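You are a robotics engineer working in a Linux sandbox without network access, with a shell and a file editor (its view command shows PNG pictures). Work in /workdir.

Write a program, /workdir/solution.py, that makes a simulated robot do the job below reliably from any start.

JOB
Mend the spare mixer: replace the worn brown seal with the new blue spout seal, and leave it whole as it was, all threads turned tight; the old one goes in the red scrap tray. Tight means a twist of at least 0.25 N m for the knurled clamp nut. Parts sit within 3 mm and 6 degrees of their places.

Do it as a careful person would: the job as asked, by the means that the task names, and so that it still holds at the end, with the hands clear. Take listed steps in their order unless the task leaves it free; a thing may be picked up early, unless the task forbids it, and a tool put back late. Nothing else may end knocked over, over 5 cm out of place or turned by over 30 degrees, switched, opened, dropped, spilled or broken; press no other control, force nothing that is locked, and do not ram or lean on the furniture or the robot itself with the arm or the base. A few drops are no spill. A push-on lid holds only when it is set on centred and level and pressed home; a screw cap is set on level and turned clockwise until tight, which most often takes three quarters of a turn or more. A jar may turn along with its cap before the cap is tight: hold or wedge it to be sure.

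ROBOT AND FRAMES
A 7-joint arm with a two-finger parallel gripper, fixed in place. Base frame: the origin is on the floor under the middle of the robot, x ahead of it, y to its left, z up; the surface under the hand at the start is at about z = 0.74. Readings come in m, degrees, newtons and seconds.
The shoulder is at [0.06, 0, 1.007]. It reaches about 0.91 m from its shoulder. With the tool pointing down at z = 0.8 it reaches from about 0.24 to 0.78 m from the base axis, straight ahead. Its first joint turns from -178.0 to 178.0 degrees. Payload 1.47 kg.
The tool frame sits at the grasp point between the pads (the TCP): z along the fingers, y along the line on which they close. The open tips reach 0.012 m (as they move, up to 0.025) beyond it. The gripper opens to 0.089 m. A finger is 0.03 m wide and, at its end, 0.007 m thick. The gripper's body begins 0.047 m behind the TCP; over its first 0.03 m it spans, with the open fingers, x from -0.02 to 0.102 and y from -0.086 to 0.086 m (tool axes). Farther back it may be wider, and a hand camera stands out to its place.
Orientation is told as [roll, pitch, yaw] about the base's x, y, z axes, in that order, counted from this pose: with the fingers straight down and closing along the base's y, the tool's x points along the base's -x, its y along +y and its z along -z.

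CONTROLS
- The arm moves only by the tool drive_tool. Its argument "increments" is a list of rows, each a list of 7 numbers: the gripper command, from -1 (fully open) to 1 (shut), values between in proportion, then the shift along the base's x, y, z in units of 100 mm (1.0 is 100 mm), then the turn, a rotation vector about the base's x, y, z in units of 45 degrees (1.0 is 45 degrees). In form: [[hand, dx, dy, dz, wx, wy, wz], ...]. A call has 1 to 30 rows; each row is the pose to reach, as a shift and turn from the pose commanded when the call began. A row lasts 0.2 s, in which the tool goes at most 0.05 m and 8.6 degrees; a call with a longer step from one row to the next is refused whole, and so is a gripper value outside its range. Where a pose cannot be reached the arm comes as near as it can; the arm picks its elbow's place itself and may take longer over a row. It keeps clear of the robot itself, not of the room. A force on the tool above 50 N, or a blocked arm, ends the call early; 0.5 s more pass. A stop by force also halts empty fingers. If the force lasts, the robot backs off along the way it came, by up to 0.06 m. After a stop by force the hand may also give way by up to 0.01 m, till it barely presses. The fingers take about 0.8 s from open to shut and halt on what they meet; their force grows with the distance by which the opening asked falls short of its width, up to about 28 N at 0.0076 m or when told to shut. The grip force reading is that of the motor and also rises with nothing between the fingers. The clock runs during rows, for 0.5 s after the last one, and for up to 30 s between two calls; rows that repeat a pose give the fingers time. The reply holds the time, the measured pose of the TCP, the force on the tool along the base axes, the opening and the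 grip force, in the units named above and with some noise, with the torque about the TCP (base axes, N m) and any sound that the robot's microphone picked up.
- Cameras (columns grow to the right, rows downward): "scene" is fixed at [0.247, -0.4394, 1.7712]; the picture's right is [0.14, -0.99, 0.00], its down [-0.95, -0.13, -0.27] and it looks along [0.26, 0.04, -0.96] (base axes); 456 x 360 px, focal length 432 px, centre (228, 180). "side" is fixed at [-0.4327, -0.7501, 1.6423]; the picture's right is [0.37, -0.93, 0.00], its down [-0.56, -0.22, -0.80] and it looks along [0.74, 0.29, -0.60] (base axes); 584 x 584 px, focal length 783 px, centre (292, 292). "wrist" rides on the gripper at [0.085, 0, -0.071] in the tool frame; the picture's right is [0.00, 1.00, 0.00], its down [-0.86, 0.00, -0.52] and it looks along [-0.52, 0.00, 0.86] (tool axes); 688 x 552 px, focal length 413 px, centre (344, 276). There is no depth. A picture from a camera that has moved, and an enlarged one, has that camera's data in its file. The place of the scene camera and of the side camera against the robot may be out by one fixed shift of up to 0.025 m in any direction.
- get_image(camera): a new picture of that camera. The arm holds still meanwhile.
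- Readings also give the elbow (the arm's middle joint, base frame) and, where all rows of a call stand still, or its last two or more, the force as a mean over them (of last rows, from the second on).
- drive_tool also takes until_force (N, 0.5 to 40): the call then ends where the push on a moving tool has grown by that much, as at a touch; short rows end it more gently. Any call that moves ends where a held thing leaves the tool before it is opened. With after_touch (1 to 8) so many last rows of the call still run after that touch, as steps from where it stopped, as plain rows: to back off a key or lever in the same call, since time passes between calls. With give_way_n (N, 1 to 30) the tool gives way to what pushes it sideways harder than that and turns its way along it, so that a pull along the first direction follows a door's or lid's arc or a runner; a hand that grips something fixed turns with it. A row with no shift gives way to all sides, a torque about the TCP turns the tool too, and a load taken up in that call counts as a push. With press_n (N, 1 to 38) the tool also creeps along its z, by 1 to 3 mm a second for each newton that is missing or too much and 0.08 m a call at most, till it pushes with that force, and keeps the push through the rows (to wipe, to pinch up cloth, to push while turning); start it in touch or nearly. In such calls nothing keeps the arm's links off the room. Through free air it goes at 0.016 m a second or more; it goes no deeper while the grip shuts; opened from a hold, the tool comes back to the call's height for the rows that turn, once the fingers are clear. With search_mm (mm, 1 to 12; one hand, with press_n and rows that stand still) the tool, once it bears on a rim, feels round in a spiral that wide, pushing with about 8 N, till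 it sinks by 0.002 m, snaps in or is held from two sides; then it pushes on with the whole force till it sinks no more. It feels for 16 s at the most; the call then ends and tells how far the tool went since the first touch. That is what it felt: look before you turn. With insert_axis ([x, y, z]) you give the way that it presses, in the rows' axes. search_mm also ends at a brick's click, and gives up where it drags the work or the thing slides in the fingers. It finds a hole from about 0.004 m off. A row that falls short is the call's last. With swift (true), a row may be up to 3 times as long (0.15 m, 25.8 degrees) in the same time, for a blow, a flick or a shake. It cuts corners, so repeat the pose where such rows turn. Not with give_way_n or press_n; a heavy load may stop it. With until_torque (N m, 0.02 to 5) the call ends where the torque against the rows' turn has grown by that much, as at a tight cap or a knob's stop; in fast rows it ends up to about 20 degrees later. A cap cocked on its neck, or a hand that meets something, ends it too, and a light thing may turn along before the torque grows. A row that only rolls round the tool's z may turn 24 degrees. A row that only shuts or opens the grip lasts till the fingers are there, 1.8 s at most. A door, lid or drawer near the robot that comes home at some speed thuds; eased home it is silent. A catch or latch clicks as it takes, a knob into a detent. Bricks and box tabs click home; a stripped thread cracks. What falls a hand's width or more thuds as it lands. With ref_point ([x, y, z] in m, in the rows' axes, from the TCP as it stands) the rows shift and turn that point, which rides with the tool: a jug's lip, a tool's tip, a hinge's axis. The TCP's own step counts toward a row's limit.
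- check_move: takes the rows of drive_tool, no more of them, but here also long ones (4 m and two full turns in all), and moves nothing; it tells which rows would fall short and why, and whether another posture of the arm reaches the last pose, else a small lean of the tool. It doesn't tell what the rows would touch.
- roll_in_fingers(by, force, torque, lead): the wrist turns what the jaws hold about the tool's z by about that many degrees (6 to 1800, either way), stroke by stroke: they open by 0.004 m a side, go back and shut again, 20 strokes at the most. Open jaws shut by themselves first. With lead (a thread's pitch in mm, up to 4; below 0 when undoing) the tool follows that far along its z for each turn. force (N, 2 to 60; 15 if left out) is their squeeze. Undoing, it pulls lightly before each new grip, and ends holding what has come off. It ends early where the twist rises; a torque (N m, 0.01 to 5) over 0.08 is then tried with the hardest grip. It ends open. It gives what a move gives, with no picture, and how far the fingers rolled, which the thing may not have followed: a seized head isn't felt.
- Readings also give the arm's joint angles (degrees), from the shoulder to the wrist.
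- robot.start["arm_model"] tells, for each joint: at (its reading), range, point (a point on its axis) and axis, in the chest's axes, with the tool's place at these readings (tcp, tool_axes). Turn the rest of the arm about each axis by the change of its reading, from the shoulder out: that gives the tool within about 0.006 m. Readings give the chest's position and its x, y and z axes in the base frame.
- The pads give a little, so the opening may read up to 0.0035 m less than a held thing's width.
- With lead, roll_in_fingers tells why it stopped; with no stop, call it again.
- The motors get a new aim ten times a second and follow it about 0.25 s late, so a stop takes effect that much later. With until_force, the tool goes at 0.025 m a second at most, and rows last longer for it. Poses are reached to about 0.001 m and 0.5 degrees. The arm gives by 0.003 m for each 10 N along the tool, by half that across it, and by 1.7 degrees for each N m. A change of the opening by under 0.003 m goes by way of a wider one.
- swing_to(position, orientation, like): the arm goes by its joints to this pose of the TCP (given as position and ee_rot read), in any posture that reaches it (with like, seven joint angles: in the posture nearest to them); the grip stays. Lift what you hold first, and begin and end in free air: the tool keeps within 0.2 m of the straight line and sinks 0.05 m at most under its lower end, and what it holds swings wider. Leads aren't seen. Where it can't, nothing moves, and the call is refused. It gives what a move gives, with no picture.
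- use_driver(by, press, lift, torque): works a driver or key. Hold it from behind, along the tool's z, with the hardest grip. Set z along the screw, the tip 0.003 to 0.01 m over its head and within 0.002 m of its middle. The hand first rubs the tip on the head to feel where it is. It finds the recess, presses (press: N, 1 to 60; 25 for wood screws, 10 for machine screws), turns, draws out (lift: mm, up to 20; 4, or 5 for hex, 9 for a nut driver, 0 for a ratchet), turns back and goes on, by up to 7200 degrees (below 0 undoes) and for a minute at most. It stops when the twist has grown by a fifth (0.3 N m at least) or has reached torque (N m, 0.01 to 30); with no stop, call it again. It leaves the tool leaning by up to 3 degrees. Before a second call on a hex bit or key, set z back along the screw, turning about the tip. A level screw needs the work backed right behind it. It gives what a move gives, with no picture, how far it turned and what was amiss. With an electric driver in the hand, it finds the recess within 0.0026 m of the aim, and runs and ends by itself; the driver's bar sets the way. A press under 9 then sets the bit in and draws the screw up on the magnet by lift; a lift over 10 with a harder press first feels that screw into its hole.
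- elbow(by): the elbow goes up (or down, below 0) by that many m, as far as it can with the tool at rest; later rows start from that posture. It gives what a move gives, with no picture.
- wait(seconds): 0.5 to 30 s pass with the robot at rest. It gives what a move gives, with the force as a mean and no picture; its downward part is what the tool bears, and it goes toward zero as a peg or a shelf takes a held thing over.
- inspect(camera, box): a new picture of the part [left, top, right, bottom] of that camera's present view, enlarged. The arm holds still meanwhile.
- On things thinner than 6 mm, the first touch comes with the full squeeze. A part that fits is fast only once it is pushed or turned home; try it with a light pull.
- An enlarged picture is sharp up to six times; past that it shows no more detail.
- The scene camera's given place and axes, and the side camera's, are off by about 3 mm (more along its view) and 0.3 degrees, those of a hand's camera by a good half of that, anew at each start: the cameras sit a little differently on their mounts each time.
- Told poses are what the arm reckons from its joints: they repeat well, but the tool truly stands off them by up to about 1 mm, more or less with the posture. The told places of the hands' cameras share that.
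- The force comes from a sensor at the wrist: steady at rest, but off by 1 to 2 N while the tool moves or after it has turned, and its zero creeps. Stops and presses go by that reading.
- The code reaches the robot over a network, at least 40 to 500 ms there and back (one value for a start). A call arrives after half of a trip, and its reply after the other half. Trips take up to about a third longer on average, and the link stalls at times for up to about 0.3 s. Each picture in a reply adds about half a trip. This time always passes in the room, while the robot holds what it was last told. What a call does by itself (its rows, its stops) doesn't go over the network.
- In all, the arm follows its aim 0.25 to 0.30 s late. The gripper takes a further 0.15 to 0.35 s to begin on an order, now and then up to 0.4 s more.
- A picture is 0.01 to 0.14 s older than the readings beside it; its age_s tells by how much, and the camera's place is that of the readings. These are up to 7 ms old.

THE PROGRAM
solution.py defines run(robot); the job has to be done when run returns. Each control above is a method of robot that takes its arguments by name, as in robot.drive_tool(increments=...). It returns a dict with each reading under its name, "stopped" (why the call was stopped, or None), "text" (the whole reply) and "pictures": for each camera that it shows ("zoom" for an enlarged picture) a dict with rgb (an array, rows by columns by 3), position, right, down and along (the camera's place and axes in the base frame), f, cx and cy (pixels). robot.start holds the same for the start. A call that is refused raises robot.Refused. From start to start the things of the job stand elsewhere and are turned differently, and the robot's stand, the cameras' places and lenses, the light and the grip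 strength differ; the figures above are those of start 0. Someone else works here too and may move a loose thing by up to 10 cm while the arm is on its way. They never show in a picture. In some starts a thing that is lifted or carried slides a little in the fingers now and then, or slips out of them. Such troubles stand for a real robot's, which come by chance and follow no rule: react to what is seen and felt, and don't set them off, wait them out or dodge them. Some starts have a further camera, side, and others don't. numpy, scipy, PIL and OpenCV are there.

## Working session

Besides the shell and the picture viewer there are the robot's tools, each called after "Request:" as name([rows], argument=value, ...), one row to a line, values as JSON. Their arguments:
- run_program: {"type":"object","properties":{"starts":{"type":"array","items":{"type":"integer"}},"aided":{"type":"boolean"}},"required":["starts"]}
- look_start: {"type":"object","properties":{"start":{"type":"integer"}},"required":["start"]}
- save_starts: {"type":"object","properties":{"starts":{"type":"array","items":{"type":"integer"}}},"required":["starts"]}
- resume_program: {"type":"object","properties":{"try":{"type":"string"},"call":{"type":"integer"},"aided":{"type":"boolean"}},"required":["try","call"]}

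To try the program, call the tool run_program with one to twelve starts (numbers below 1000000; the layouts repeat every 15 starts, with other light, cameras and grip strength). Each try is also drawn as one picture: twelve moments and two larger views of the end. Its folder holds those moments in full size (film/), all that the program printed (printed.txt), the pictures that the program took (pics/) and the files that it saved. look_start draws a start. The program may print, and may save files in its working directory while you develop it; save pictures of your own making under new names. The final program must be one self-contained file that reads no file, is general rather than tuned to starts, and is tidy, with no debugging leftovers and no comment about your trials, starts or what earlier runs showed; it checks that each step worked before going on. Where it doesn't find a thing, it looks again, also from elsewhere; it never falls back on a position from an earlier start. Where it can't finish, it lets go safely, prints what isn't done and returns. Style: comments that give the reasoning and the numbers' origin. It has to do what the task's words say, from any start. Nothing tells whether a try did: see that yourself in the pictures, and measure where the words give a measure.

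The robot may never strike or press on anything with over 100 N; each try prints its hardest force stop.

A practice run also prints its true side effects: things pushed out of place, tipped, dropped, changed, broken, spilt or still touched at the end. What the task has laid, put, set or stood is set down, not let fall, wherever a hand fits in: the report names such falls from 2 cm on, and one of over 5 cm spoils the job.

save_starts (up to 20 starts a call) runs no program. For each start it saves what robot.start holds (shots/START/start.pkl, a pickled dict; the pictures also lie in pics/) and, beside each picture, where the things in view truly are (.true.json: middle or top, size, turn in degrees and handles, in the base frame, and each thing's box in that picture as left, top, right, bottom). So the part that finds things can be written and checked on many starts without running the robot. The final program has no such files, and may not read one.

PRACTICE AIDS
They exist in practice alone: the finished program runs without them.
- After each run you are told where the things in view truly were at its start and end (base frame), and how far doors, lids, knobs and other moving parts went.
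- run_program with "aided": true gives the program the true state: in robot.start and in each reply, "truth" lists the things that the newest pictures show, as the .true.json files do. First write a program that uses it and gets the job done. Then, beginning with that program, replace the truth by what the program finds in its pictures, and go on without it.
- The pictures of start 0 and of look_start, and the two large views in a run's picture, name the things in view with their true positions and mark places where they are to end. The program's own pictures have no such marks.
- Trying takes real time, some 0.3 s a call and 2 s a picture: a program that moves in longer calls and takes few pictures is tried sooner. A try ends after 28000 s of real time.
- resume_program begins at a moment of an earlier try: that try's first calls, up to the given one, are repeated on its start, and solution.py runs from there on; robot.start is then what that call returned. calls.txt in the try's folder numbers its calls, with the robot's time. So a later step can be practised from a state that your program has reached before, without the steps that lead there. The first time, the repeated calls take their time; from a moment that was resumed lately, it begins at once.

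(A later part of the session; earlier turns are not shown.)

View /workdir/pics/scenes.png

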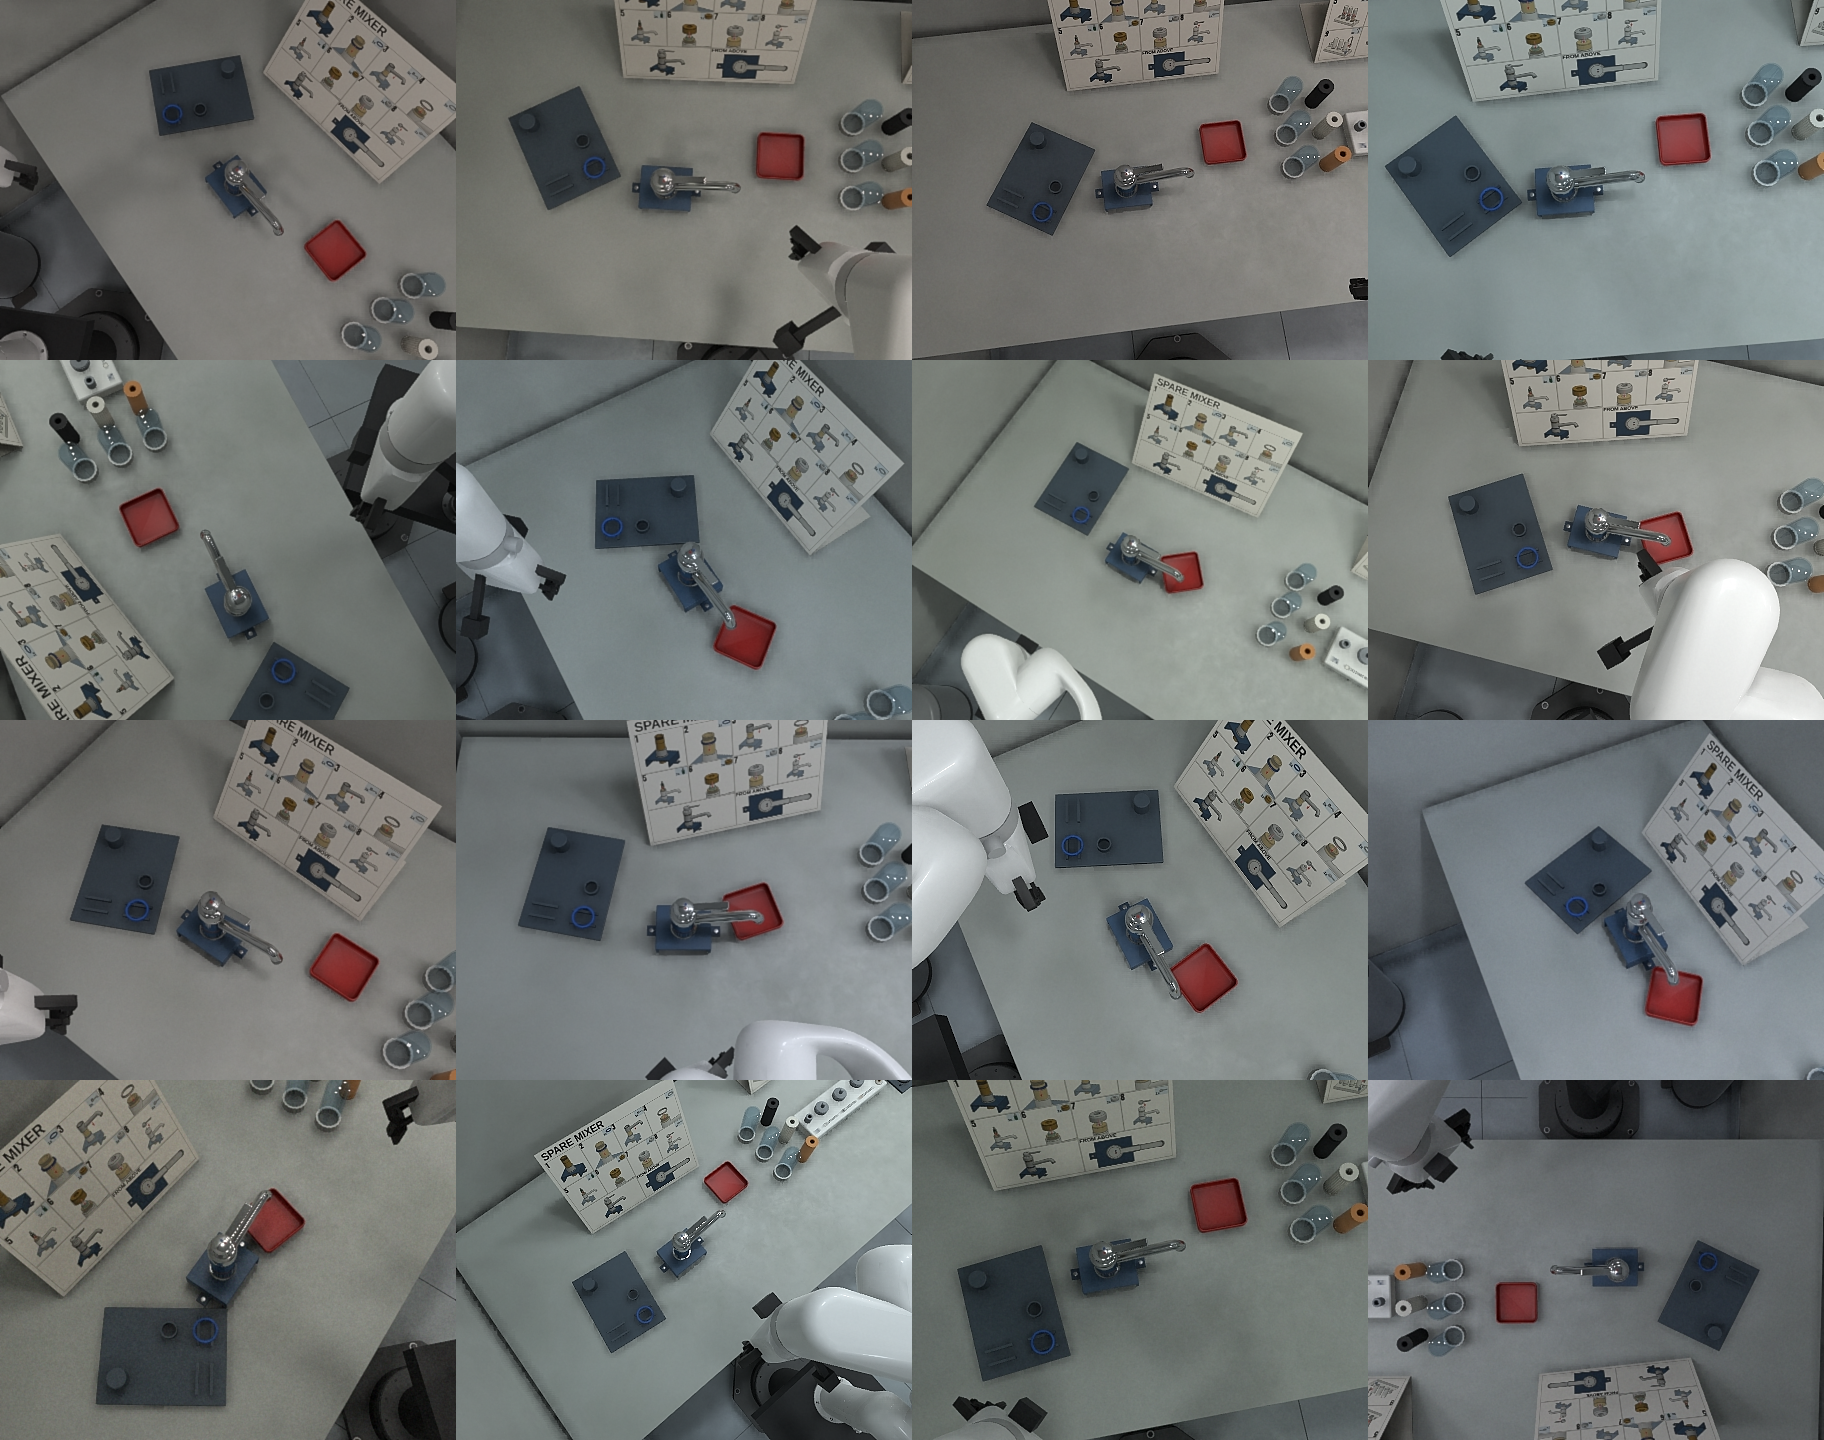

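```bash
cd /workdir; cat > base.py <<'E'
import numpy as np, cv2, pickle
from scipy.spatial.transform import Rotation as Rot
R0=np.diag([-1.,1.,-1.])
class A:
    def __init__(s,robot):
        s.r=robot; s.last=robot.start; s.g=-1.0
        s.p=np.array(robot.start['position'],float); s.R=Rot.from_euler('xyz',robot.start['ee_rot'],degrees=True)
        if robot.start['finger_gap']<0.085: s.g=1.0
    def show(s,tag,r):
        s.last=r
        print(tag,'t',r['time'],'p',r['position'],'rot',r['ee_rot'],'F',r['force'],'M',r['moment'],'gap',r['finger_gap'],'ff',r['finger_force'],'stop',r['stopped'],'J',r.get('joint angles'))
    def go(s,p=None,e=None,g=None,step=0.04,astep=8,hold=0,tag='go',**kw):
        p=s.p if p is None else np.array(p,float)
        R=s.R if e is None else Rot.from_euler('xyz',e,degrees=True)
        if g is not None: s.g=g
        while True:
            d=p-s.p; w=(R*s.R.inv()).as_rotvec(degrees=True)
            n=max(1,int(np.ceil(max(np.linalg.norm(d)/step,np.linalg.norm(w)/astep))))
            m=min(n,30-hold)
            rows=[[s.g,*(d*i/n*10),*(w*i/n/45)] for i in range(1,m+1)]
            rows+= [rows[-1]]*hold
            r=s.r.drive_tool(increments=[[float(x) for x in q] for q in rows],**kw)
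            s.show(tag,r)
            if r['stopped']:
                print(r['text'])
                s.p=np.array(r['position']); s.R=Rot.from_euler('xyz',r['ee_rot'],degrees=True); return r
            s.p=s.p+d*m/n; s.R=Rot.from_rotvec(w*m/n,degrees=True)*s.R
            if m==n: return r
def truth(r,n):
    for t in r['truth'] if isinstance(r['truth'],list) else r['truth']['things']:
        if t['name']==n: return t
E
cat base.py > solution.py; cat >> solution.py <<'E'
def run(robot):
    a=A(robot)
    print(robot.start['truth'])
    r=a.go([0.62,0.1,1.08],[0,-20,0]); print(r['text']); print(r.keys(), r['pictures'].keys())
    r=robot.get_image(camera='wrist'); print(r['text'])
    for b in ([100,150,344,350],[344,150,588,350],[100,300,344,500],[344,300,588,500]):
        robot.inspect(camera='wrist',box=b)
    a.go([0.58,0.12,0.90],[0,-30,0])
    r=robot.get_image(camera='wrist')
    a.go([0.58,0.12,1.0],[0,0,0])
    a.go([0.67,0.12,1.0],[0,0,0])
    r=robot.get_image(camera='wrist')
    a.go([0.64,0.36,0.95],[0,0,0])
    r=robot.get_image(camera='wrist')
    print(r['truth'])
E
```

```text
(no output)
```

Request:
run_program(starts=[2], aided=true)

```text
start 2: the program ran to its end; ended at 15 s after 13 calls; force stops 0; side effects: none; picture: runs/002_start2/film.png
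truly, at the start (base frame, m): blue spout seal middle [0.636, 0.338, 0.759], turned -121.0 degrees; swivel spout middle [0.67, 0.05, 0.847], turned 0.0 degrees; slide ring middle [0.67, 0.12, 0.86], turned 0.0 degrees; knurled clamp nut middle [0.67, 0.12, 0.874], turned 0.0 degrees; dome cover middle [0.67, 0.12, 0.88], turned 0.0 degrees; mixer handle middle [0.67, 0.087, 0.911], turned 0.0 degrees; worn brown seal middle [0.67, 0.12, 0.813], turned 0.0 degrees; mixer scrap top [0.765, -0.145, 0.744], turned -90.0 degrees
truly, at the end (base frame, m): blue spout seal middle [0.636, 0.338, 0.759], turned -121.0 degrees; swivel spout middle [0.67, 0.05, 0.847], turned 0.0 degrees; slide ring middle [0.67, 0.12, 0.86], turned 0.0 degrees; knurled clamp nut middle [0.67, 0.12, 0.874], turned 0.0 degrees; dome cover middle [0.67, 0.12, 0.88], turned 0.0 degrees; mixer handle middle [0.67, 0.087, 0.911], turned 0.0 degrees; worn brown seal middle [0.67, 0.12, 0.813], turned 0.0 degrees; mixer scrap top [0.765, -0.145, 0.744], turned -90.0 degrees; mixer parts board middle [0.731, 0.337, 0.762], turned -121.0 degrees
.05, 0.01]
finger_gap: 0.0888
finger_force: 0.0
joint angles: [-91.0, -20.8, 90.9, 101.3, 22.6, 59.2, 175.4]
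elbow: [0.114, 0.1041, 1.2809]
joints allow a turn about the tool's z of: [20.0, -360.0]
chest position: [0.0001, -0.0002, 1.0068]
chest axes: [[1.0, 0.0, 0.0], [0.0, 1.0, 0.0001], [0.0, -0.0001, 1.0]]
dict_keys(['stopped', 'text', 'time', 'position', 'ee_rot', 'force', 'moment', 'finger_gap', 'finger_force', 'joint angles', 'elbow', "joints allow a turn about the tool's z of", 'chest position', 'chest axes', 'truth', 'pictures']) dict_keys([])
taken
go t 7.4 p [0.5797, 0.1191, 0.8995] rot [-0.2, -29.9, 0.2] F [0.2, 0.0, 0.0] M [0.0, 0.02, 0.01] gap 0.0888 ff 0.1 stop None J [-83.6, -29.3, 100.0, 132.8, 54.8, 20.2, 156.3]
go t 9.6 p [0.5805, 0.1195, 0.9996] rot [-0.3, 0.0, 0.0] F [0.1, -0.5, 0.0] M [0.06, 0.01, 0.0] gap 0.0888 ff 0.1 stop None J [-104.9, -35.0, 99.1, 95.6, 34.8, 80.1, 169.3]
go t 11.0 p [0.6704, 0.1194, 1.0001] rot [-0.3, 0.2, 0.0] F [0.0, -0.1, 0.3] M [0.01, -0.01, 0.0] gap 0.0888 ff 0.1 stop None J [-131.9, -47.8, 112.7, 66.6, 42.8, 90.5, 170.2]
go t 14.2 p [0.6514, 0.2569, 0.9716] rot [-0.1, 0.2, 0.3] F [-0.2, 0.1, -0.1] M [-0.01, -0.03, 0.0] gap 0.0888 ff 0.0 stop None J [-122.8, -76.9, 72.4, 59.0, 87.2, 111.8, 175.3]
[{'name': 'blue spout seal', 'centre': [0.636, 0.338, 0.759], 'size': [0.05, 0.05, 0.006], 'yaw': -121.0, 'tilt': 0, 'foot_top_z': [0.756, 0.762]}, {'name': 'swivel spout', 'centre': [0.67, 0.05, 0.847], 'size': [0.049, 0.189, 0.064], 'yaw': 0.0, 'tilt': 1, 'foot_top_z': [0.814, 0.88]}, {'name': 'slide ring', 'centre': [0.67, 0.12, 0.86], 'size': [0.049, 0.049, 0.005], 'yaw': 0.0, 'tilt': 0, 'foot_top_z': [0.857, 0.862]}, {'name': 'knurled clamp nut', 'centre': [0.67, 0.12, 0.874], 'size': [0.048, 0.048, 0.023], 'yaw': 0.0, 'tilt': 0, 'foot_top_z': [0.862, 0.885]}, {'name': 'dome cover', 'centre': [0.67, 0.12, 0.88], 'size': [0.055, 0.055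, 0.024], 'yaw': 0.0, 'tilt': 0, 'foot_top_z': [0.868, 0.892]}, {'name': 'mixer handle', 'centre': [0.67, 0.087, 0.911], 'size': [0.04, 0.106, 0.034], 'yaw': 0.0, 'tilt': 0, 'foot_top_z': [0.894, 0.928]}, {'name': 'worn brown seal', 'centre': [0.67, 0.12, 0.813], 'size': [0.05, 0.05, 0.006], 'yaw': 0.0, 'tilt': 0, 'foot_top_z': [0.81, 0.816]}, {'name': 'mixer scrap', 'top': [0.765, -0.145, 0.744], 'size': [0.104, 0.104], 'yaw': -90.0}, {'name': 'mixer parts board', 'centre': [0.731, 0.337, 0.762], 'size': [0.19, 0.25, 0.044], 'yaw': -121.0, 'tilt': 0, 'foot_top_z': [0.74, 0.784]}]
```

```bash
cd /workdir; ls runs runs/002_start2 runs/002_start2/*/; cat runs/002_start2/calls.txt | cut -c1-200; head -c 3500 runs/002_start2/printed.txt
```

```text
runs:
002_start2

runs/002_start2:
calls.txt
film
film.png
pics
printed.txt
solution.py

runs/002_start2/film/:
00_0s.png
01_0s.png
02_5s.png
03_5s.png
04_5s.png
05_5s.png
06_11s.png
07_11s.png
08_11s.png
09_11s.png
10_15s.png
11_15s.png

runs/002_start2/pics/:
000_scene.json
000_scene.png
000_side.json
000_side.png
000_wrist.json
000_wrist.png
002_wrist.json
002_wrist.png
003_zoom.json
003_zoom.png
004_zoom.json
004_zoom.png
005_zoom.json
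005_zoom.png
006_zoom.json
006_zoom.png
009_wrist.json
009_wrist.png
013_wrist.json
013_wrist.png
015_wrist.json
015_wrist.png
1 3.1 s drive_tool
2 3.4 s get_image
3 3.9 s inspect
4 4.3 s inspect
5 4.8 s inspect
6 5.3 s inspect
7 7.4 s drive_tool
8 7.7 s get_image
9 9.6 s drive_tool
10 11.0 s drive_tool
11 11.3 s get_image
12 14.2 s drive_tool
13 14.5 s get_image
[{'name': 'blue spout seal', 'centre': [0.636, 0.338, 0.759], 'size': [0.05, 0.05, 0.006], 'yaw': -121.0, 'tilt': 0, 'foot_top_z': [0.756, 0.762]}, {'name': 'swivel spout', 'centre': [0.67, 0.05, 0.847], 'size': [0.049, 0.189, 0.064], 'yaw': 0.0, 'tilt': 1, 'foot_top_z': [0.814, 0.88]}, {'name': 'slide ring', 'centre': [0.67, 0.12, 0.86], 'size': [0.049, 0.049, 0.005], 'yaw': 0.0, 'tilt': 0, 'foot_top_z': [0.857, 0.862]}, {'name': 'knurled clamp nut', 'centre': [0.67, 0.12, 0.874], 'size': [0.048, 0.048, 0.023], 'yaw': 0.0, 'tilt': 0, 'foot_top_z': [0.862, 0.885]}, {'name': 'dome cover', 'centre': [0.67, 0.12, 0.88], 'size': [0.055, 0.055, 0.024], 'yaw': 0.0, 'tilt': 0, 'foot_top_z': [0.868, 0.892]}, {'name': 'mixer handle', 'centre': [0.67, 0.087, 0.911], 'size': [0.04, 0.106, 0.034], 'yaw': 0.0, 'tilt': 0, 'foot_top_z': [0.894, 0.928]}, {'name': 'worn brown seal', 'centre': [0.67, 0.12, 0.813], 'size': [0.05, 0.05, 0.006], 'yaw': 0.0, 'tilt': 0, 'foot_top_z': [0.81, 0.816]}, {'name': 'mixer scrap', 'top': [0.765, -0.145, 0.744], 'size': [0.104, 0.104], 'yaw': -90.0}]
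go t 3.1 p [0.6206, 0.099, 1.0805] rot [-0.2, -19.9, -0.1] F [0.4, -0.4, 0.1] M [0.03, 0.05, 0.01] gap 0.0888 ff 0.0 stop None J [-91.0, -20.8, 90.9, 101.3, 22.6, 59.2, 175.4]
time: 3.1
position: [0.6206, 0.099, 1.0805]
ee_rot: [-0.2, -19.9, -0.1]
force: [0.4, -0.4, 0.1]
moment: [0.03, 0.05, 0.01]
finger_gap: 0.0888
finger_force: 0.0
joint angles: [-91.0, -20.8, 90.9, 101.3, 22.6, 59.2, 175.4]
elbow: [0.114, 0.1041, 1.2809]
joints allow a turn about the tool's z of: [20.0, -360.0]
chest position: [0.0001, -0.0002, 1.0068]
chest axes: [[1.0, 0.0, 0.0], [0.0, 1.0, 0.0001], [0.0, -0.0001, 1.0]]
dict_keys(['stopped', 'text', 'time', 'position', 'ee_rot', 'force', 'moment', 'finger_gap', 'finger_force', 'joint angles', 'elbow', "joints allow a turn about the tool's z of", 'chest position', 'chest axes', 'truth', 'pictures']) dict_keys([])
taken
go t 7.4 p [0.5797, 0.1191, 0.8995] rot [-0.2, -29.9, 0.2] F [0.2, 0.0, 0.0] M [0.0, 0.02, 0.01] gap 0.0888 ff 0.1 stop None J [-83.6, -29.3, 100.0, 132.8, 54.8, 20.2, 156.3]
go t 9.6 p [0.5805, 0.1195, 0.9996] rot [-0.3, 0.0, 0.0] F [0.1, -0.5, 0.0] M [0.06, 0.01, 0.0] gap 0.0888 ff 0.1 stop None J [-104.9, -35.0, 99.1, 95.6, 34.8, 80.1, 169.3]
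go t 11.0 p [0.6704, 0.1194, 1.0001] rot [-0.3, 0.2, 0.0] F [0.0, -0.1, 0.3] M [0.01, -0.01, 0.0] gap 0.0888 ff 0.1 stop None J [-131.9, -47.8, 112.7, 66.6, 42.8, 90.5, 170.2]
go t 14.2 p [0.6514, 0.2569, 0.9716] rot [-0.1, 0.2, 0.3] F [-0.2, 0.1, -0.1] M [-0.01, -0.03, 0.0] gap 0.0888 ff 0.0 stop None J [-122.8, -76.9, 72.4, 59.0, 87.2, 111.8, 175.3]
[{'name': 'blue spout seal', 'centre': [0.636, 0.338, 0.759], 'size': [0.05, 0.05, 0.006], 'yaw': -121.0, 'tilt': 0, 'foot_top_z': [0.756, 0.762]}, {'name': 'swivel spout', 'centre': [0.67, 0.05, 0.847], 'size': [0.049, 0.189, 0.064], 'yaw': 0.0, 'tilt': 1, 'foot_top_z': [0.814, 0.88]}, {'name': 'slide ring', 'centre': [0.67, 0.12, 0.86], 'size': [0.049, 0.049, 0.005], 'yaw': 0.0, 'tilt': 0, 'foot_top_z': [0.857, 0.862]}, {'name': 'knurled clamp nut', 'centre': [0.67, 0.12, 0.874], 'size': [0.048, 0.048, 0.023], 'yaw': 0.0, 'tilt': 0, 'foot_top_z': [0.862, 0.885]}, {'name': 'dome cover', 'centre': [0.67, 0.12, 0.88], 'size': [0.055, 0.055, 0.024], 'yaw': 0.0, 'tilt': 0, 'foot_top_z': [0.868, 0.892]}, {'name': 'mixer handle', 'centre': [0.67, 0.087, 0.911], 'size': [0.04, 0.106, 0.034], 'yaw': 0.0, 'tilt': 0, 'foot_top_z': [0.894, 0.928]}, {'name': 
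```

View /workdir/runs/002_start2/film.png

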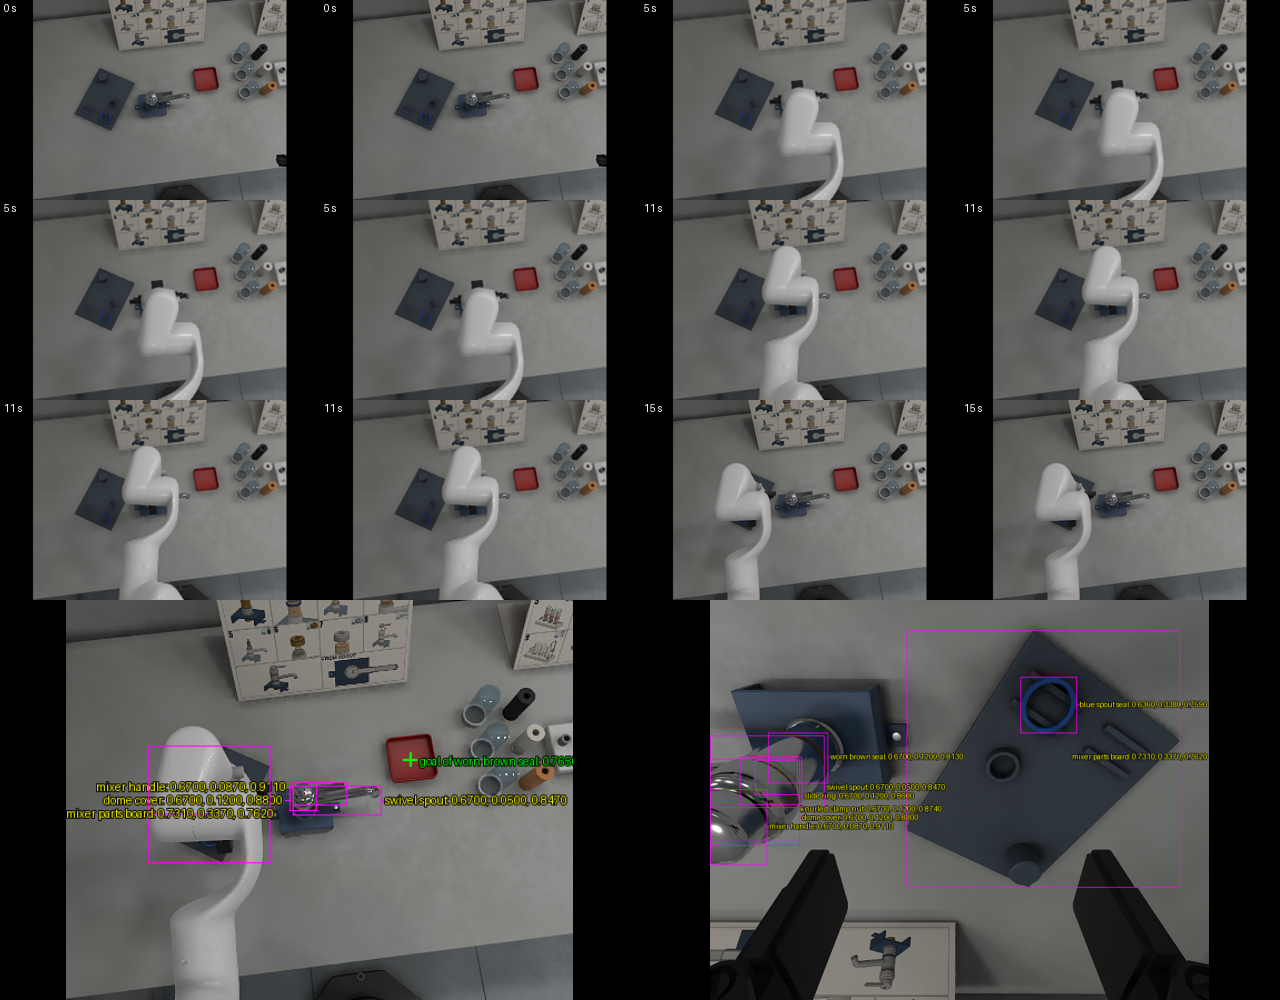

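```bash
cd /workdir; cat > mont.py <<'E'
import sys
from PIL import Image
# usage: mont.py out cols rot scale files...
out,cols,rot,sc=sys.argv[1],int(sys.argv[2]),int(sys.argv[3]),float(sys.argv[4])
ims=[Image.open(f).convert('RGB').rotate(rot,expand=True) for f in sys.argv[5:]]
ims=[m.resize((int(m.width*sc),int(m.height*sc)),Image.LANCZOS) for m in ims]
w=max(m.width for m in ims);h=max(m.height for m in ims)
W=Image.new('RGB',(w*cols,h*((len(ims)+cols-1)//cols)))
from PIL import ImageDraw
for i,m in enumerate(ims):
    W.paste(m,(w*(i%cols),h*(i//cols)))
    ImageDraw.Draw(W).text((w*(i%cols)+3,h*(i//cols)+3),'/'.join(sys.argv[5+i].replace('/pics','').split('/')[-2:]),fill=(255,255,0))
W.save(out)
E
python3 mont.py pics/a.png 2 180 1.2 runs/002_start2/pics/00[3-6]_zoom.png; python3 mont.py pics/b.png 2 180 1.2 runs/002_start2/pics/0{02,09,13,15}_wrist.png
```

```text
(no output)
```

View /workdir/pics/a.png

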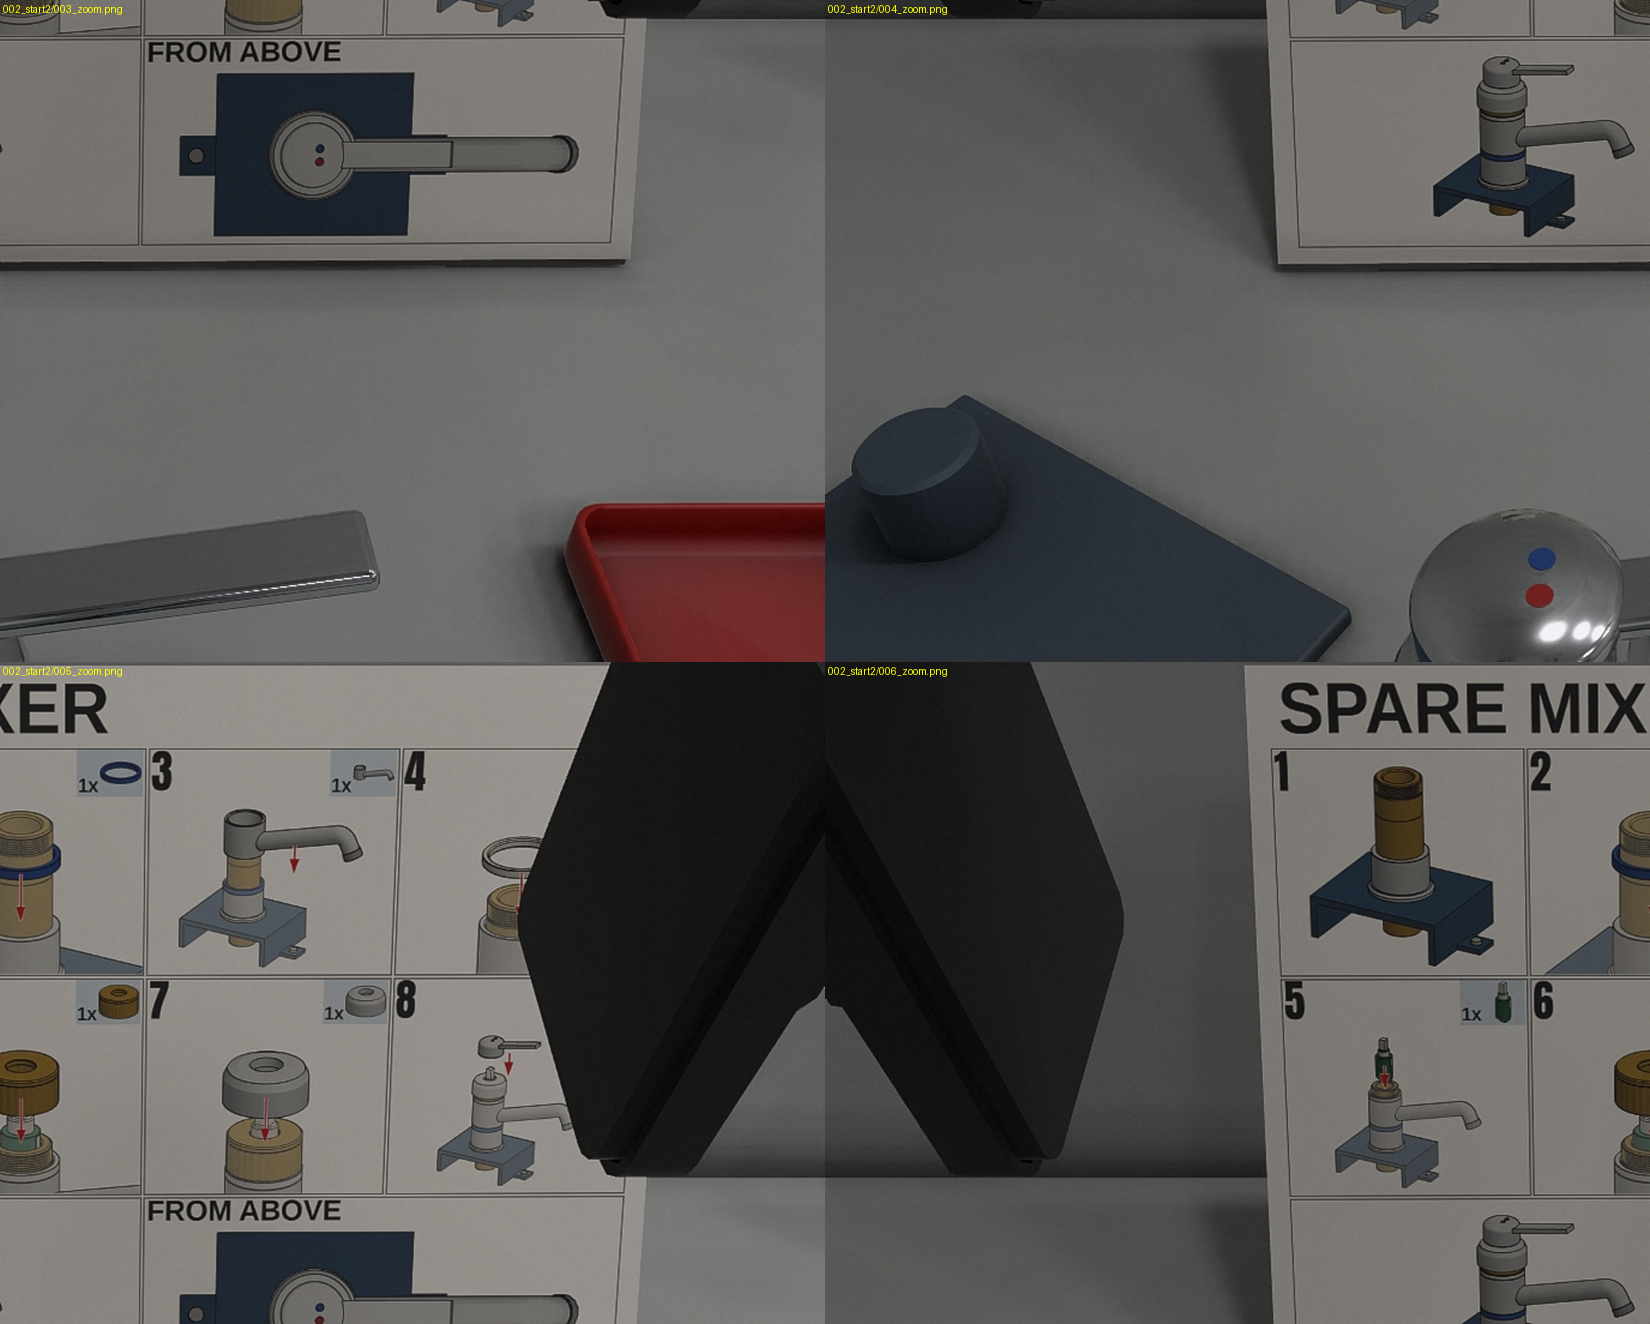

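View /workdir/pics/b.png

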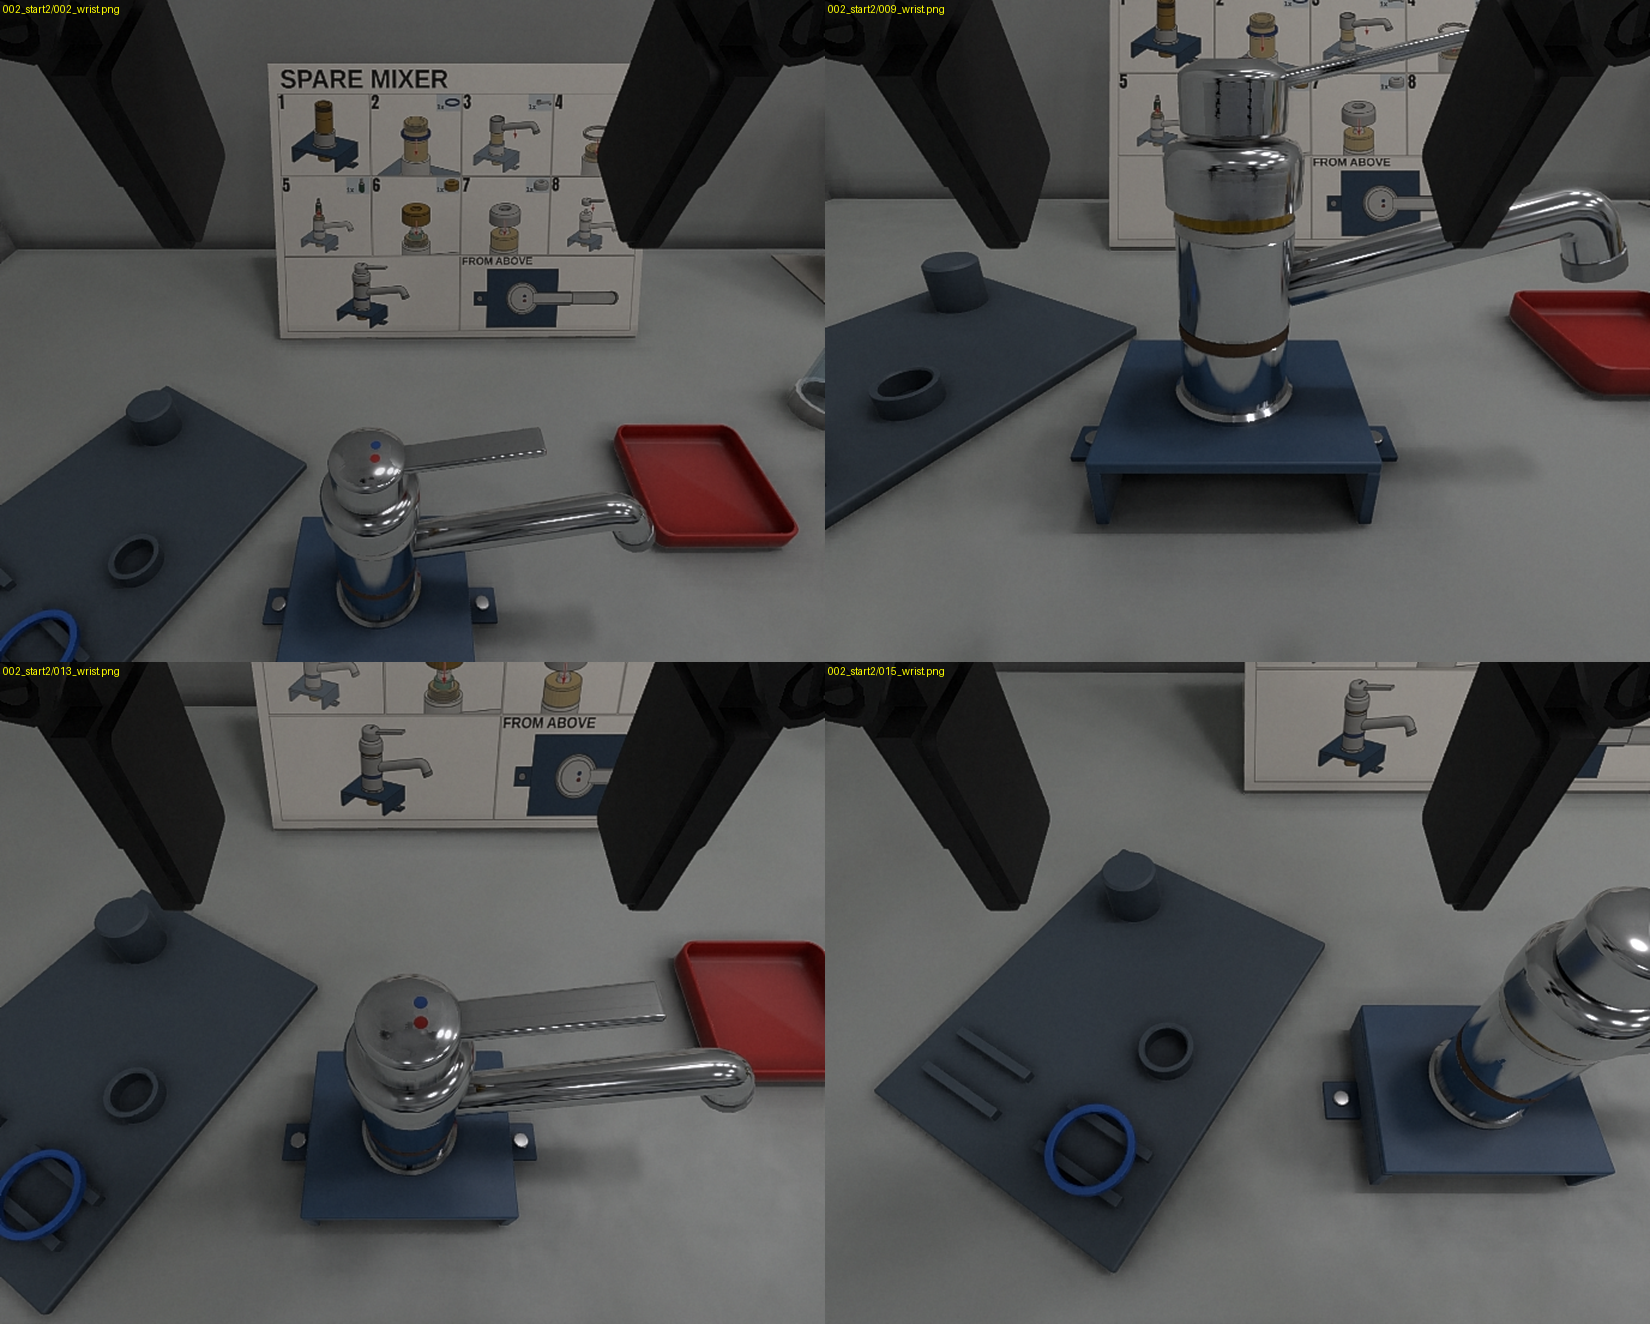

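```bash
cd /workdir; cat > base.py <<'E'
import numpy as np, cv2, pickle
from scipy.spatial.transform import Rotation as Rot
R0=np.diag([-1.,1.,-1.])
def ori(yaw,tilt=0): return Rot.from_euler('xyz',[0,tilt,yaw],degrees=True)
class A:
    def __init__(s,robot):
        s.r=robot; s.last=robot.start; s.g=-1.0
        s.sync(robot.start)
        if robot.start['finger_gap']<0.085: s.g=1.0 if robot.start['finger_force']>5 else 1-2*robot.start['finger_gap']/0.089
    def sync(s,r):
        s.last=r; s.p=np.array(r['position'],float); s.R=Rot.from_euler('xyz',r['ee_rot'],degrees=True)
    def show(s,tag,r,J=False):
        s.sync(r)
        known=('time','position','ee_rot','force','moment','finger_gap','finger_force','joint angles','elbow','joints allow','chest')
        extra=[l for l in r['text'].split('\n') if not l.startswith(known)]
        print(tag,'t',r['time'],'p',r['position'],r['ee_rot'],'F',r['force'],'M',r['moment'],'gap',r['finger_gap'],r['finger_force'],r.get('joint angles') if J else '',extra or '')
        return r
    def go(s,p=None,R=None,gap=None,step=0.04,astep=8,hold=0,tag='go',d=None,**kw):
        if d is not None: p=s.p+d
        still=p is None and R is None
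        p=s.p if p is None else np.array(p,float)
        R=s.R if R is None else R
        if gap is not None: s.g=float(np.clip(1-2*gap/0.089,-1,1))
        for k in range(8):
            d=p-s.p; w=(R*s.R.inv()).as_rotvec(degrees=True)
            n=max(1,int(np.ceil(max(np.linalg.norm(d)/step,np.linalg.norm(w)/astep))))
            m=min(n,30-hold)
            rows=[[s.g,*(d*i/n*10),*(w*i/n/45)] for i in range(1,m+1)]
            rows+= [rows[-1]]*hold
            r=s.r.drive_tool(increments=[[float(x) for x in q] for q in rows],**kw)
            s.show(tag,r) if tag else s.sync(r)
            if r['stopped'] or m==n: return r
    def swing(s,p,R,like=None):
        kw={} if like is None else dict(like=like)
        return s.show('swing',s.r.swing_to(position=[float(x) for x in p],orientation=[float(x) for x in R.as_euler('xyz',degrees=True)],**kw),True)
    def pic(s,c='wrist'):
        r=s.r.get_image(camera=c); return r
    def zoom(s,c,P,half):
        k=s.cams[c]; v=np.array(P)-k['position']; z=v@k['along']
        u=k['cx']+k['f']*(v@k['right'])/z; w=k['cy']+k['f']*(v@k['down'])/z; h=k['f']*half/z
        return s.r.inspect(camera=c,box=[int(u-h),int(w-h),int(u+h),int(w+h)])
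    @property
    def cams(s):
        if not hasattr(s,'_c'):
            s._c={c:(s.r.start['pictures'][c] if c in s.r.start.get('pictures',{}) else s.pic(c)['pictures'][c]) for c in ('side',)}
        return s._c
def truth(r,n):
    for t in r['truth']:
        if t['name']==n: return t
def pt(r,*names):
    for t in r['truth']:
        if not names or any(n in t['name'] for n in names): print('   T',t['name'],t.get('centre'),t.get('size'),'yaw',t.get('yaw'),'tilt',t.get('tilt'),t.get('foot_top_z'))
E
cat base.py > solution.py; cat >> solution.py <<'E'
def run(robot):
    a=A(robot)
    a.swing([0.5,0.0,0.95],ori(180),[0,0,0,70,0,70,0])
    a.go([0.5,0,0.80],ori(180))
    a.zoom('side',a.p+[0,0,0.06],0.13)
    for gap in (0.089,0.07,0.06,0.05,0.04,0.02,0.0):
        a.go([0.5,0,0.772],ori(180),gap=gap,hold=4,tag='')
        a.pic()
        a.go(d=[0,0,-0.03],step=0.002,until_force=4,tag=f'touch gap {gap}')
    for t in (15,30,45,60,-15,-30,-45):
        a.go([0.5,0,0.79],gap=0.05,tag='')
        if t==-45: break
        a.go([0.52,0,0.785],ori(180,t),gap=0.05,tag='tilt')
        a.go(d=[0,0,-0.04],step=0.002,until_force=4,tag=f'touch tilt {t}')
        if t in(60,-30): a.zoom('side',a.p+[0,0,0.04],0.13)
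    a.go([0.5,0,0.80],ori(180))
    a.go([0.5,0,0.80],ori(-90))
    a.zoom('side',a.p+[0,0,0.05],0.1)
    a.go([0.5,0,0.90],ori(-90,-30))
    a.zoom('side',a.p+[0,0,0.04],0.1)
E
```

```text
(no output)
```

Request:
run_program(starts=[2], aided=true)

```text
start 2: the program ran to its end; ended at 83 s after 50 calls; force stops 0; side effects: none; picture: runs/003_start2/film.png
truly, at the start (base frame, m): blue spout seal middle [0.636, 0.338, 0.759], turned -121.0 degrees; swivel spout middle [0.67, 0.05, 0.847], turned 0.0 degrees; slide ring middle [0.67, 0.12, 0.86], turned 0.0 degrees; knurled clamp nut middle [0.67, 0.12, 0.874], turned 0.0 degrees; dome cover middle [0.67, 0.12, 0.88], turned 0.0 degrees; mixer handle middle [0.67, 0.087, 0.911], turned 0.0 degrees; worn brown seal middle [0.67, 0.12, 0.813], turned 0.0 degrees; mixer scrap top [0.765, -0.145, 0.744], turned -90.0 degrees
truly, at the end (base frame, m): blue spout seal middle [0.636, 0.338, 0.759], turned -121.0 degrees; swivel spout middle [0.67, 0.05, 0.847], turned 0.0 degrees; slide ring middle [0.67, 0.12, 0.86], turned 0.0 degrees; dome cover middle [0.67, 0.12, 0.88], turned 0.0 degrees; mixer handle middle [0.67, 0.087, 0.911], turned 0.0 degrees; worn brown seal middle [0.67, 0.12, 0.813], turned 0.0 degrees; mixer scrap top [0.765, -0.145, 0.744], turned -90.0 degrees; red scrap tray middle [0.765, -0.145, 0.751], turned -90.0 degrees; filter housing middle [0.675, -0.315, 0.805], turned -90.0 degrees; filter housing middle [0.765, -0.315, 0.805], turned -90.0 degrees; mixer parts board middle [0.731, 0.337, 0.762], turned -121.0 degrees
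 gap 0.0499 0.2  ["stopped in row 12: the force on the tool changed by as much as was asked; the commanded pose now lies on the row's line, as far along as the tool got"]
tilt t 46.4 p [0.5203, 0.0004, 0.7854] [-0.1, 29.7, 179.7] F [0.0, -0.2, 0.3] M [0.02, 0.01, 0.01] gap 0.0497 0.0  
touch tilt 30 t 49.5 p [0.5202, 0.0003, 0.768] [-0.1, 29.7, 179.7] F [-0.4, -0.3, 0.5] M [0.02, 0.01, 0.01] gap 0.0499 0.3  ["stopped in row 12: the force on the tool changed by as much as was asked; the commanded pose now lies on the row's line, as far along as the tool got"]
tilt t 51.9 p [0.5198, 0.0002, 0.7849] [0.2, 45.0, -179.7] F [-0.1, -0.2, -0.3] M [0.01, -0.03, 0.02] gap 0.0497 0.0  
touch tilt 45 t 54.9 p [0.5198, -0.0005, 0.7676] [0.1, 45.1, -179.8] F [-0.4, -0.1, 0.8] M [0.0, 0.01, 0.0] gap 0.0497 0.2  ["stopped in row 11: the force on the tool changed by as much as was asked; the commanded pose now lies on the row's line, as far along as the tool got"]
tilt t 57.4 p [0.5211, -0.0005, 0.7849] [-0.1, 60.0, 179.9] F [0.0, -0.2, 0.0] M [0.01, 0.0, 0.02] gap 0.0497 0.0  
touch tilt 60 t 60.8 p [0.5209, -0.0004, 0.7651] [-0.1, 60.1, 179.8] F [-0.5, -0.1, 0.5] M [0.03, -0.04, 0.03] gap 0.0499 0.1  ["stopped in row 13: the force on the tool changed by as much as was asked; the commanded pose now lies on the row's line, as far along as the tool got"]
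tilt t 65.1 p [0.5196, -0.0003, 0.7854] [-0.2, -14.9, 179.8] F [0.4, 0.1, 0.3] M [0.0, 0.03, 0.0] gap 0.0497 0.0  
touch tilt -15 t 68.4 p [0.5203, 0.0001, 0.7667] [-0.1, -14.9, 179.8] F [-0.2, 0.0, 0.4] M [-0.02, 0.02, -0.01] gap 0.0499 0.7  ["stopped in row 12: the force on the tool changed by as much as was asked; the commanded pose now lies on the row's line, as far along as the tool got"]
tilt t 70.9 p [0.5202, 0.0003, 0.785] [-0.2, -29.9, -179.8] F [0.2, 0.4, -0.1] M [-0.05, 0.03, 0.03] gap 0.0497 0.2  
touch tilt -30 t 73.9 p [0.5203, 0.0003, 0.7678] [-0.1, -29.8, -179.8] F [0.0, 0.0, 0.4] M [-0.01, 0.0, -0.01] gap 0.0497 0.1  ["stopped in row 11: the force on the tool changed by as much as was asked; the commanded pose now lies on the row's line, as far along as the tool got"]
go t 77.2 p [0.5005, 0.0001, 0.8005] [0.3, -0.3, 179.8] F [-0.2, -0.3, -0.2] M [0.05, -0.01, -0.01] gap 0.0497 0.0  
go t 80.5 p [0.4997, 0.0003, 0.7994] [-0.2, 0.2, -89.8] F [0.0, -0.3, -0.2] M [0.05, 0.0, 0.0] gap 0.0497 0.0  
go t 82.6 p [0.5001, -0.0008, 0.9011] [0.4, -29.7, -90.3] F [0.1, 0.0, 0.0] M [-0.01, 0.01, -0.01] gap 0.0497 0.1
```

```bash
cd /workdir; cut -c1-140 runs/003_start2/printed.txt | grep -E "touch|swing"; python3 mont.py pics/a.png 3 0 1.0 runs/003_start2/pics/*zoom.png; python3 mont.py pics/b.png 3 180 0.8 $(ls runs/003_start2/pics/*wrist.png | sed -n '3p;5p;8p')
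```

```text
swing t 3.7 p [0.5, 0.0001, 0.95] [0.0, -0.1, 179.9] F [0.2, -0.3, 0.1] M [0.04, 0.03, -0.02] gap 0.0888 0.0 [-8.3, -4.5, 8.1, 124.8, 0.7, 5
touch gap 0.089 t 11.4 p [0.5003, -0.0001, 0.7529] [0.0, 0.2, 179.9] F [-0.2, 0.0, 0.4] M [0.0, -0.02, 0.0] gap 0.0888 0.0  ["stopped in row
touch gap 0.07 t 16.2 p [0.5005, 0.0002, 0.7594] [0.0, -0.1, 179.9] F [-0.2, -0.2, 0.1] M [0.03, -0.03, 0.0] gap 0.0701 0.1  ["stopped in ro
touch gap 0.06 t 20.9 p [0.4998, -0.0008, 0.7618] [0.0, 0.1, -179.6] F [0.2, -0.1, 0.8] M [0.0, 0.03, 0.0] gap 0.06 0.1  ["stopped in row 8:
touch gap 0.05 t 25.3 p [0.4996, 0.0006, 0.7636] [0.0, 0.1, 179.9] F [0.1, 0.0, 0.0] M [0.0, 0.0, 0.01] gap 0.0499 0.1  ["stopped in row 6: 
touch gap 0.04 t 29.5 p [0.5002, 0.0004, 0.7646] [0.0, 0.2, 179.9] F [0.4, 0.2, 0.5] M [-0.03, 0.02, 0.0] gap 0.0401 0.0  ["stopped in row 6
touch gap 0.02 t 33.6 p [0.4995, -0.0008, 0.7661] [0.0, -0.3, 179.9] F [-0.2, 0.0, 0.7] M [0.0, 0.0, 0.0] gap 0.0199 0.1  ["stopped in row 5
touch gap 0.0 t 38.0 p [0.5008, 0.0003, 0.7648] [0.0, 0.2, 179.9] F [0.1, -0.1, 0.5] M [0.01, 0.01, 0.0] gap 0.0 22.9  ["stopped in row 6: t
touch tilt 15 t 44.0 p [0.5195, 0.0002, 0.7665] [0.1, 15.1, -179.8] F [-0.2, -0.2, 0.5] M [0.04, -0.02, 0.02] gap 0.0499 0.2  ["stopped in r
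touch tilt 30 t 49.5 p [0.5202, 0.0003, 0.768] [-0.1, 29.7, 179.7] F [-0.4, -0.3, 0.5] M [0.02, 0.01, 0.01] gap 0.0499 0.3  ["stopped in row
touch tilt 45 t 54.9 p [0.5198, -0.0005, 0.7676] [0.1, 45.1, -179.8] F [-0.4, -0.1, 0.8] M [0.0, 0.01, 0.0] gap 0.0497 0.2  ["stopped in row
touch tilt 60 t 60.8 p [0.5209, -0.0004, 0.7651] [-0.1, 60.1, 179.8] F [-0.5, -0.1, 0.5] M [0.03, -0.04, 0.03] gap 0.0499 0.1  ["stopped in 
touch tilt -15 t 68.4 p [0.5203, 0.0001, 0.7667] [-0.1, -14.9, 179.8] F [-0.2, 0.0, 0.4] M [-0.02, 0.02, -0.01] gap 0.0499 0.7  ["stopped in
touch tilt -30 t 73.9 p [0.5203, 0.0003, 0.7678] [-0.1, -29.8, -179.8] F [0.0, 0.0, 0.4] M [-0.01, 0.0, -0.01] gap 0.0497 0.1  ["stopped in 
```

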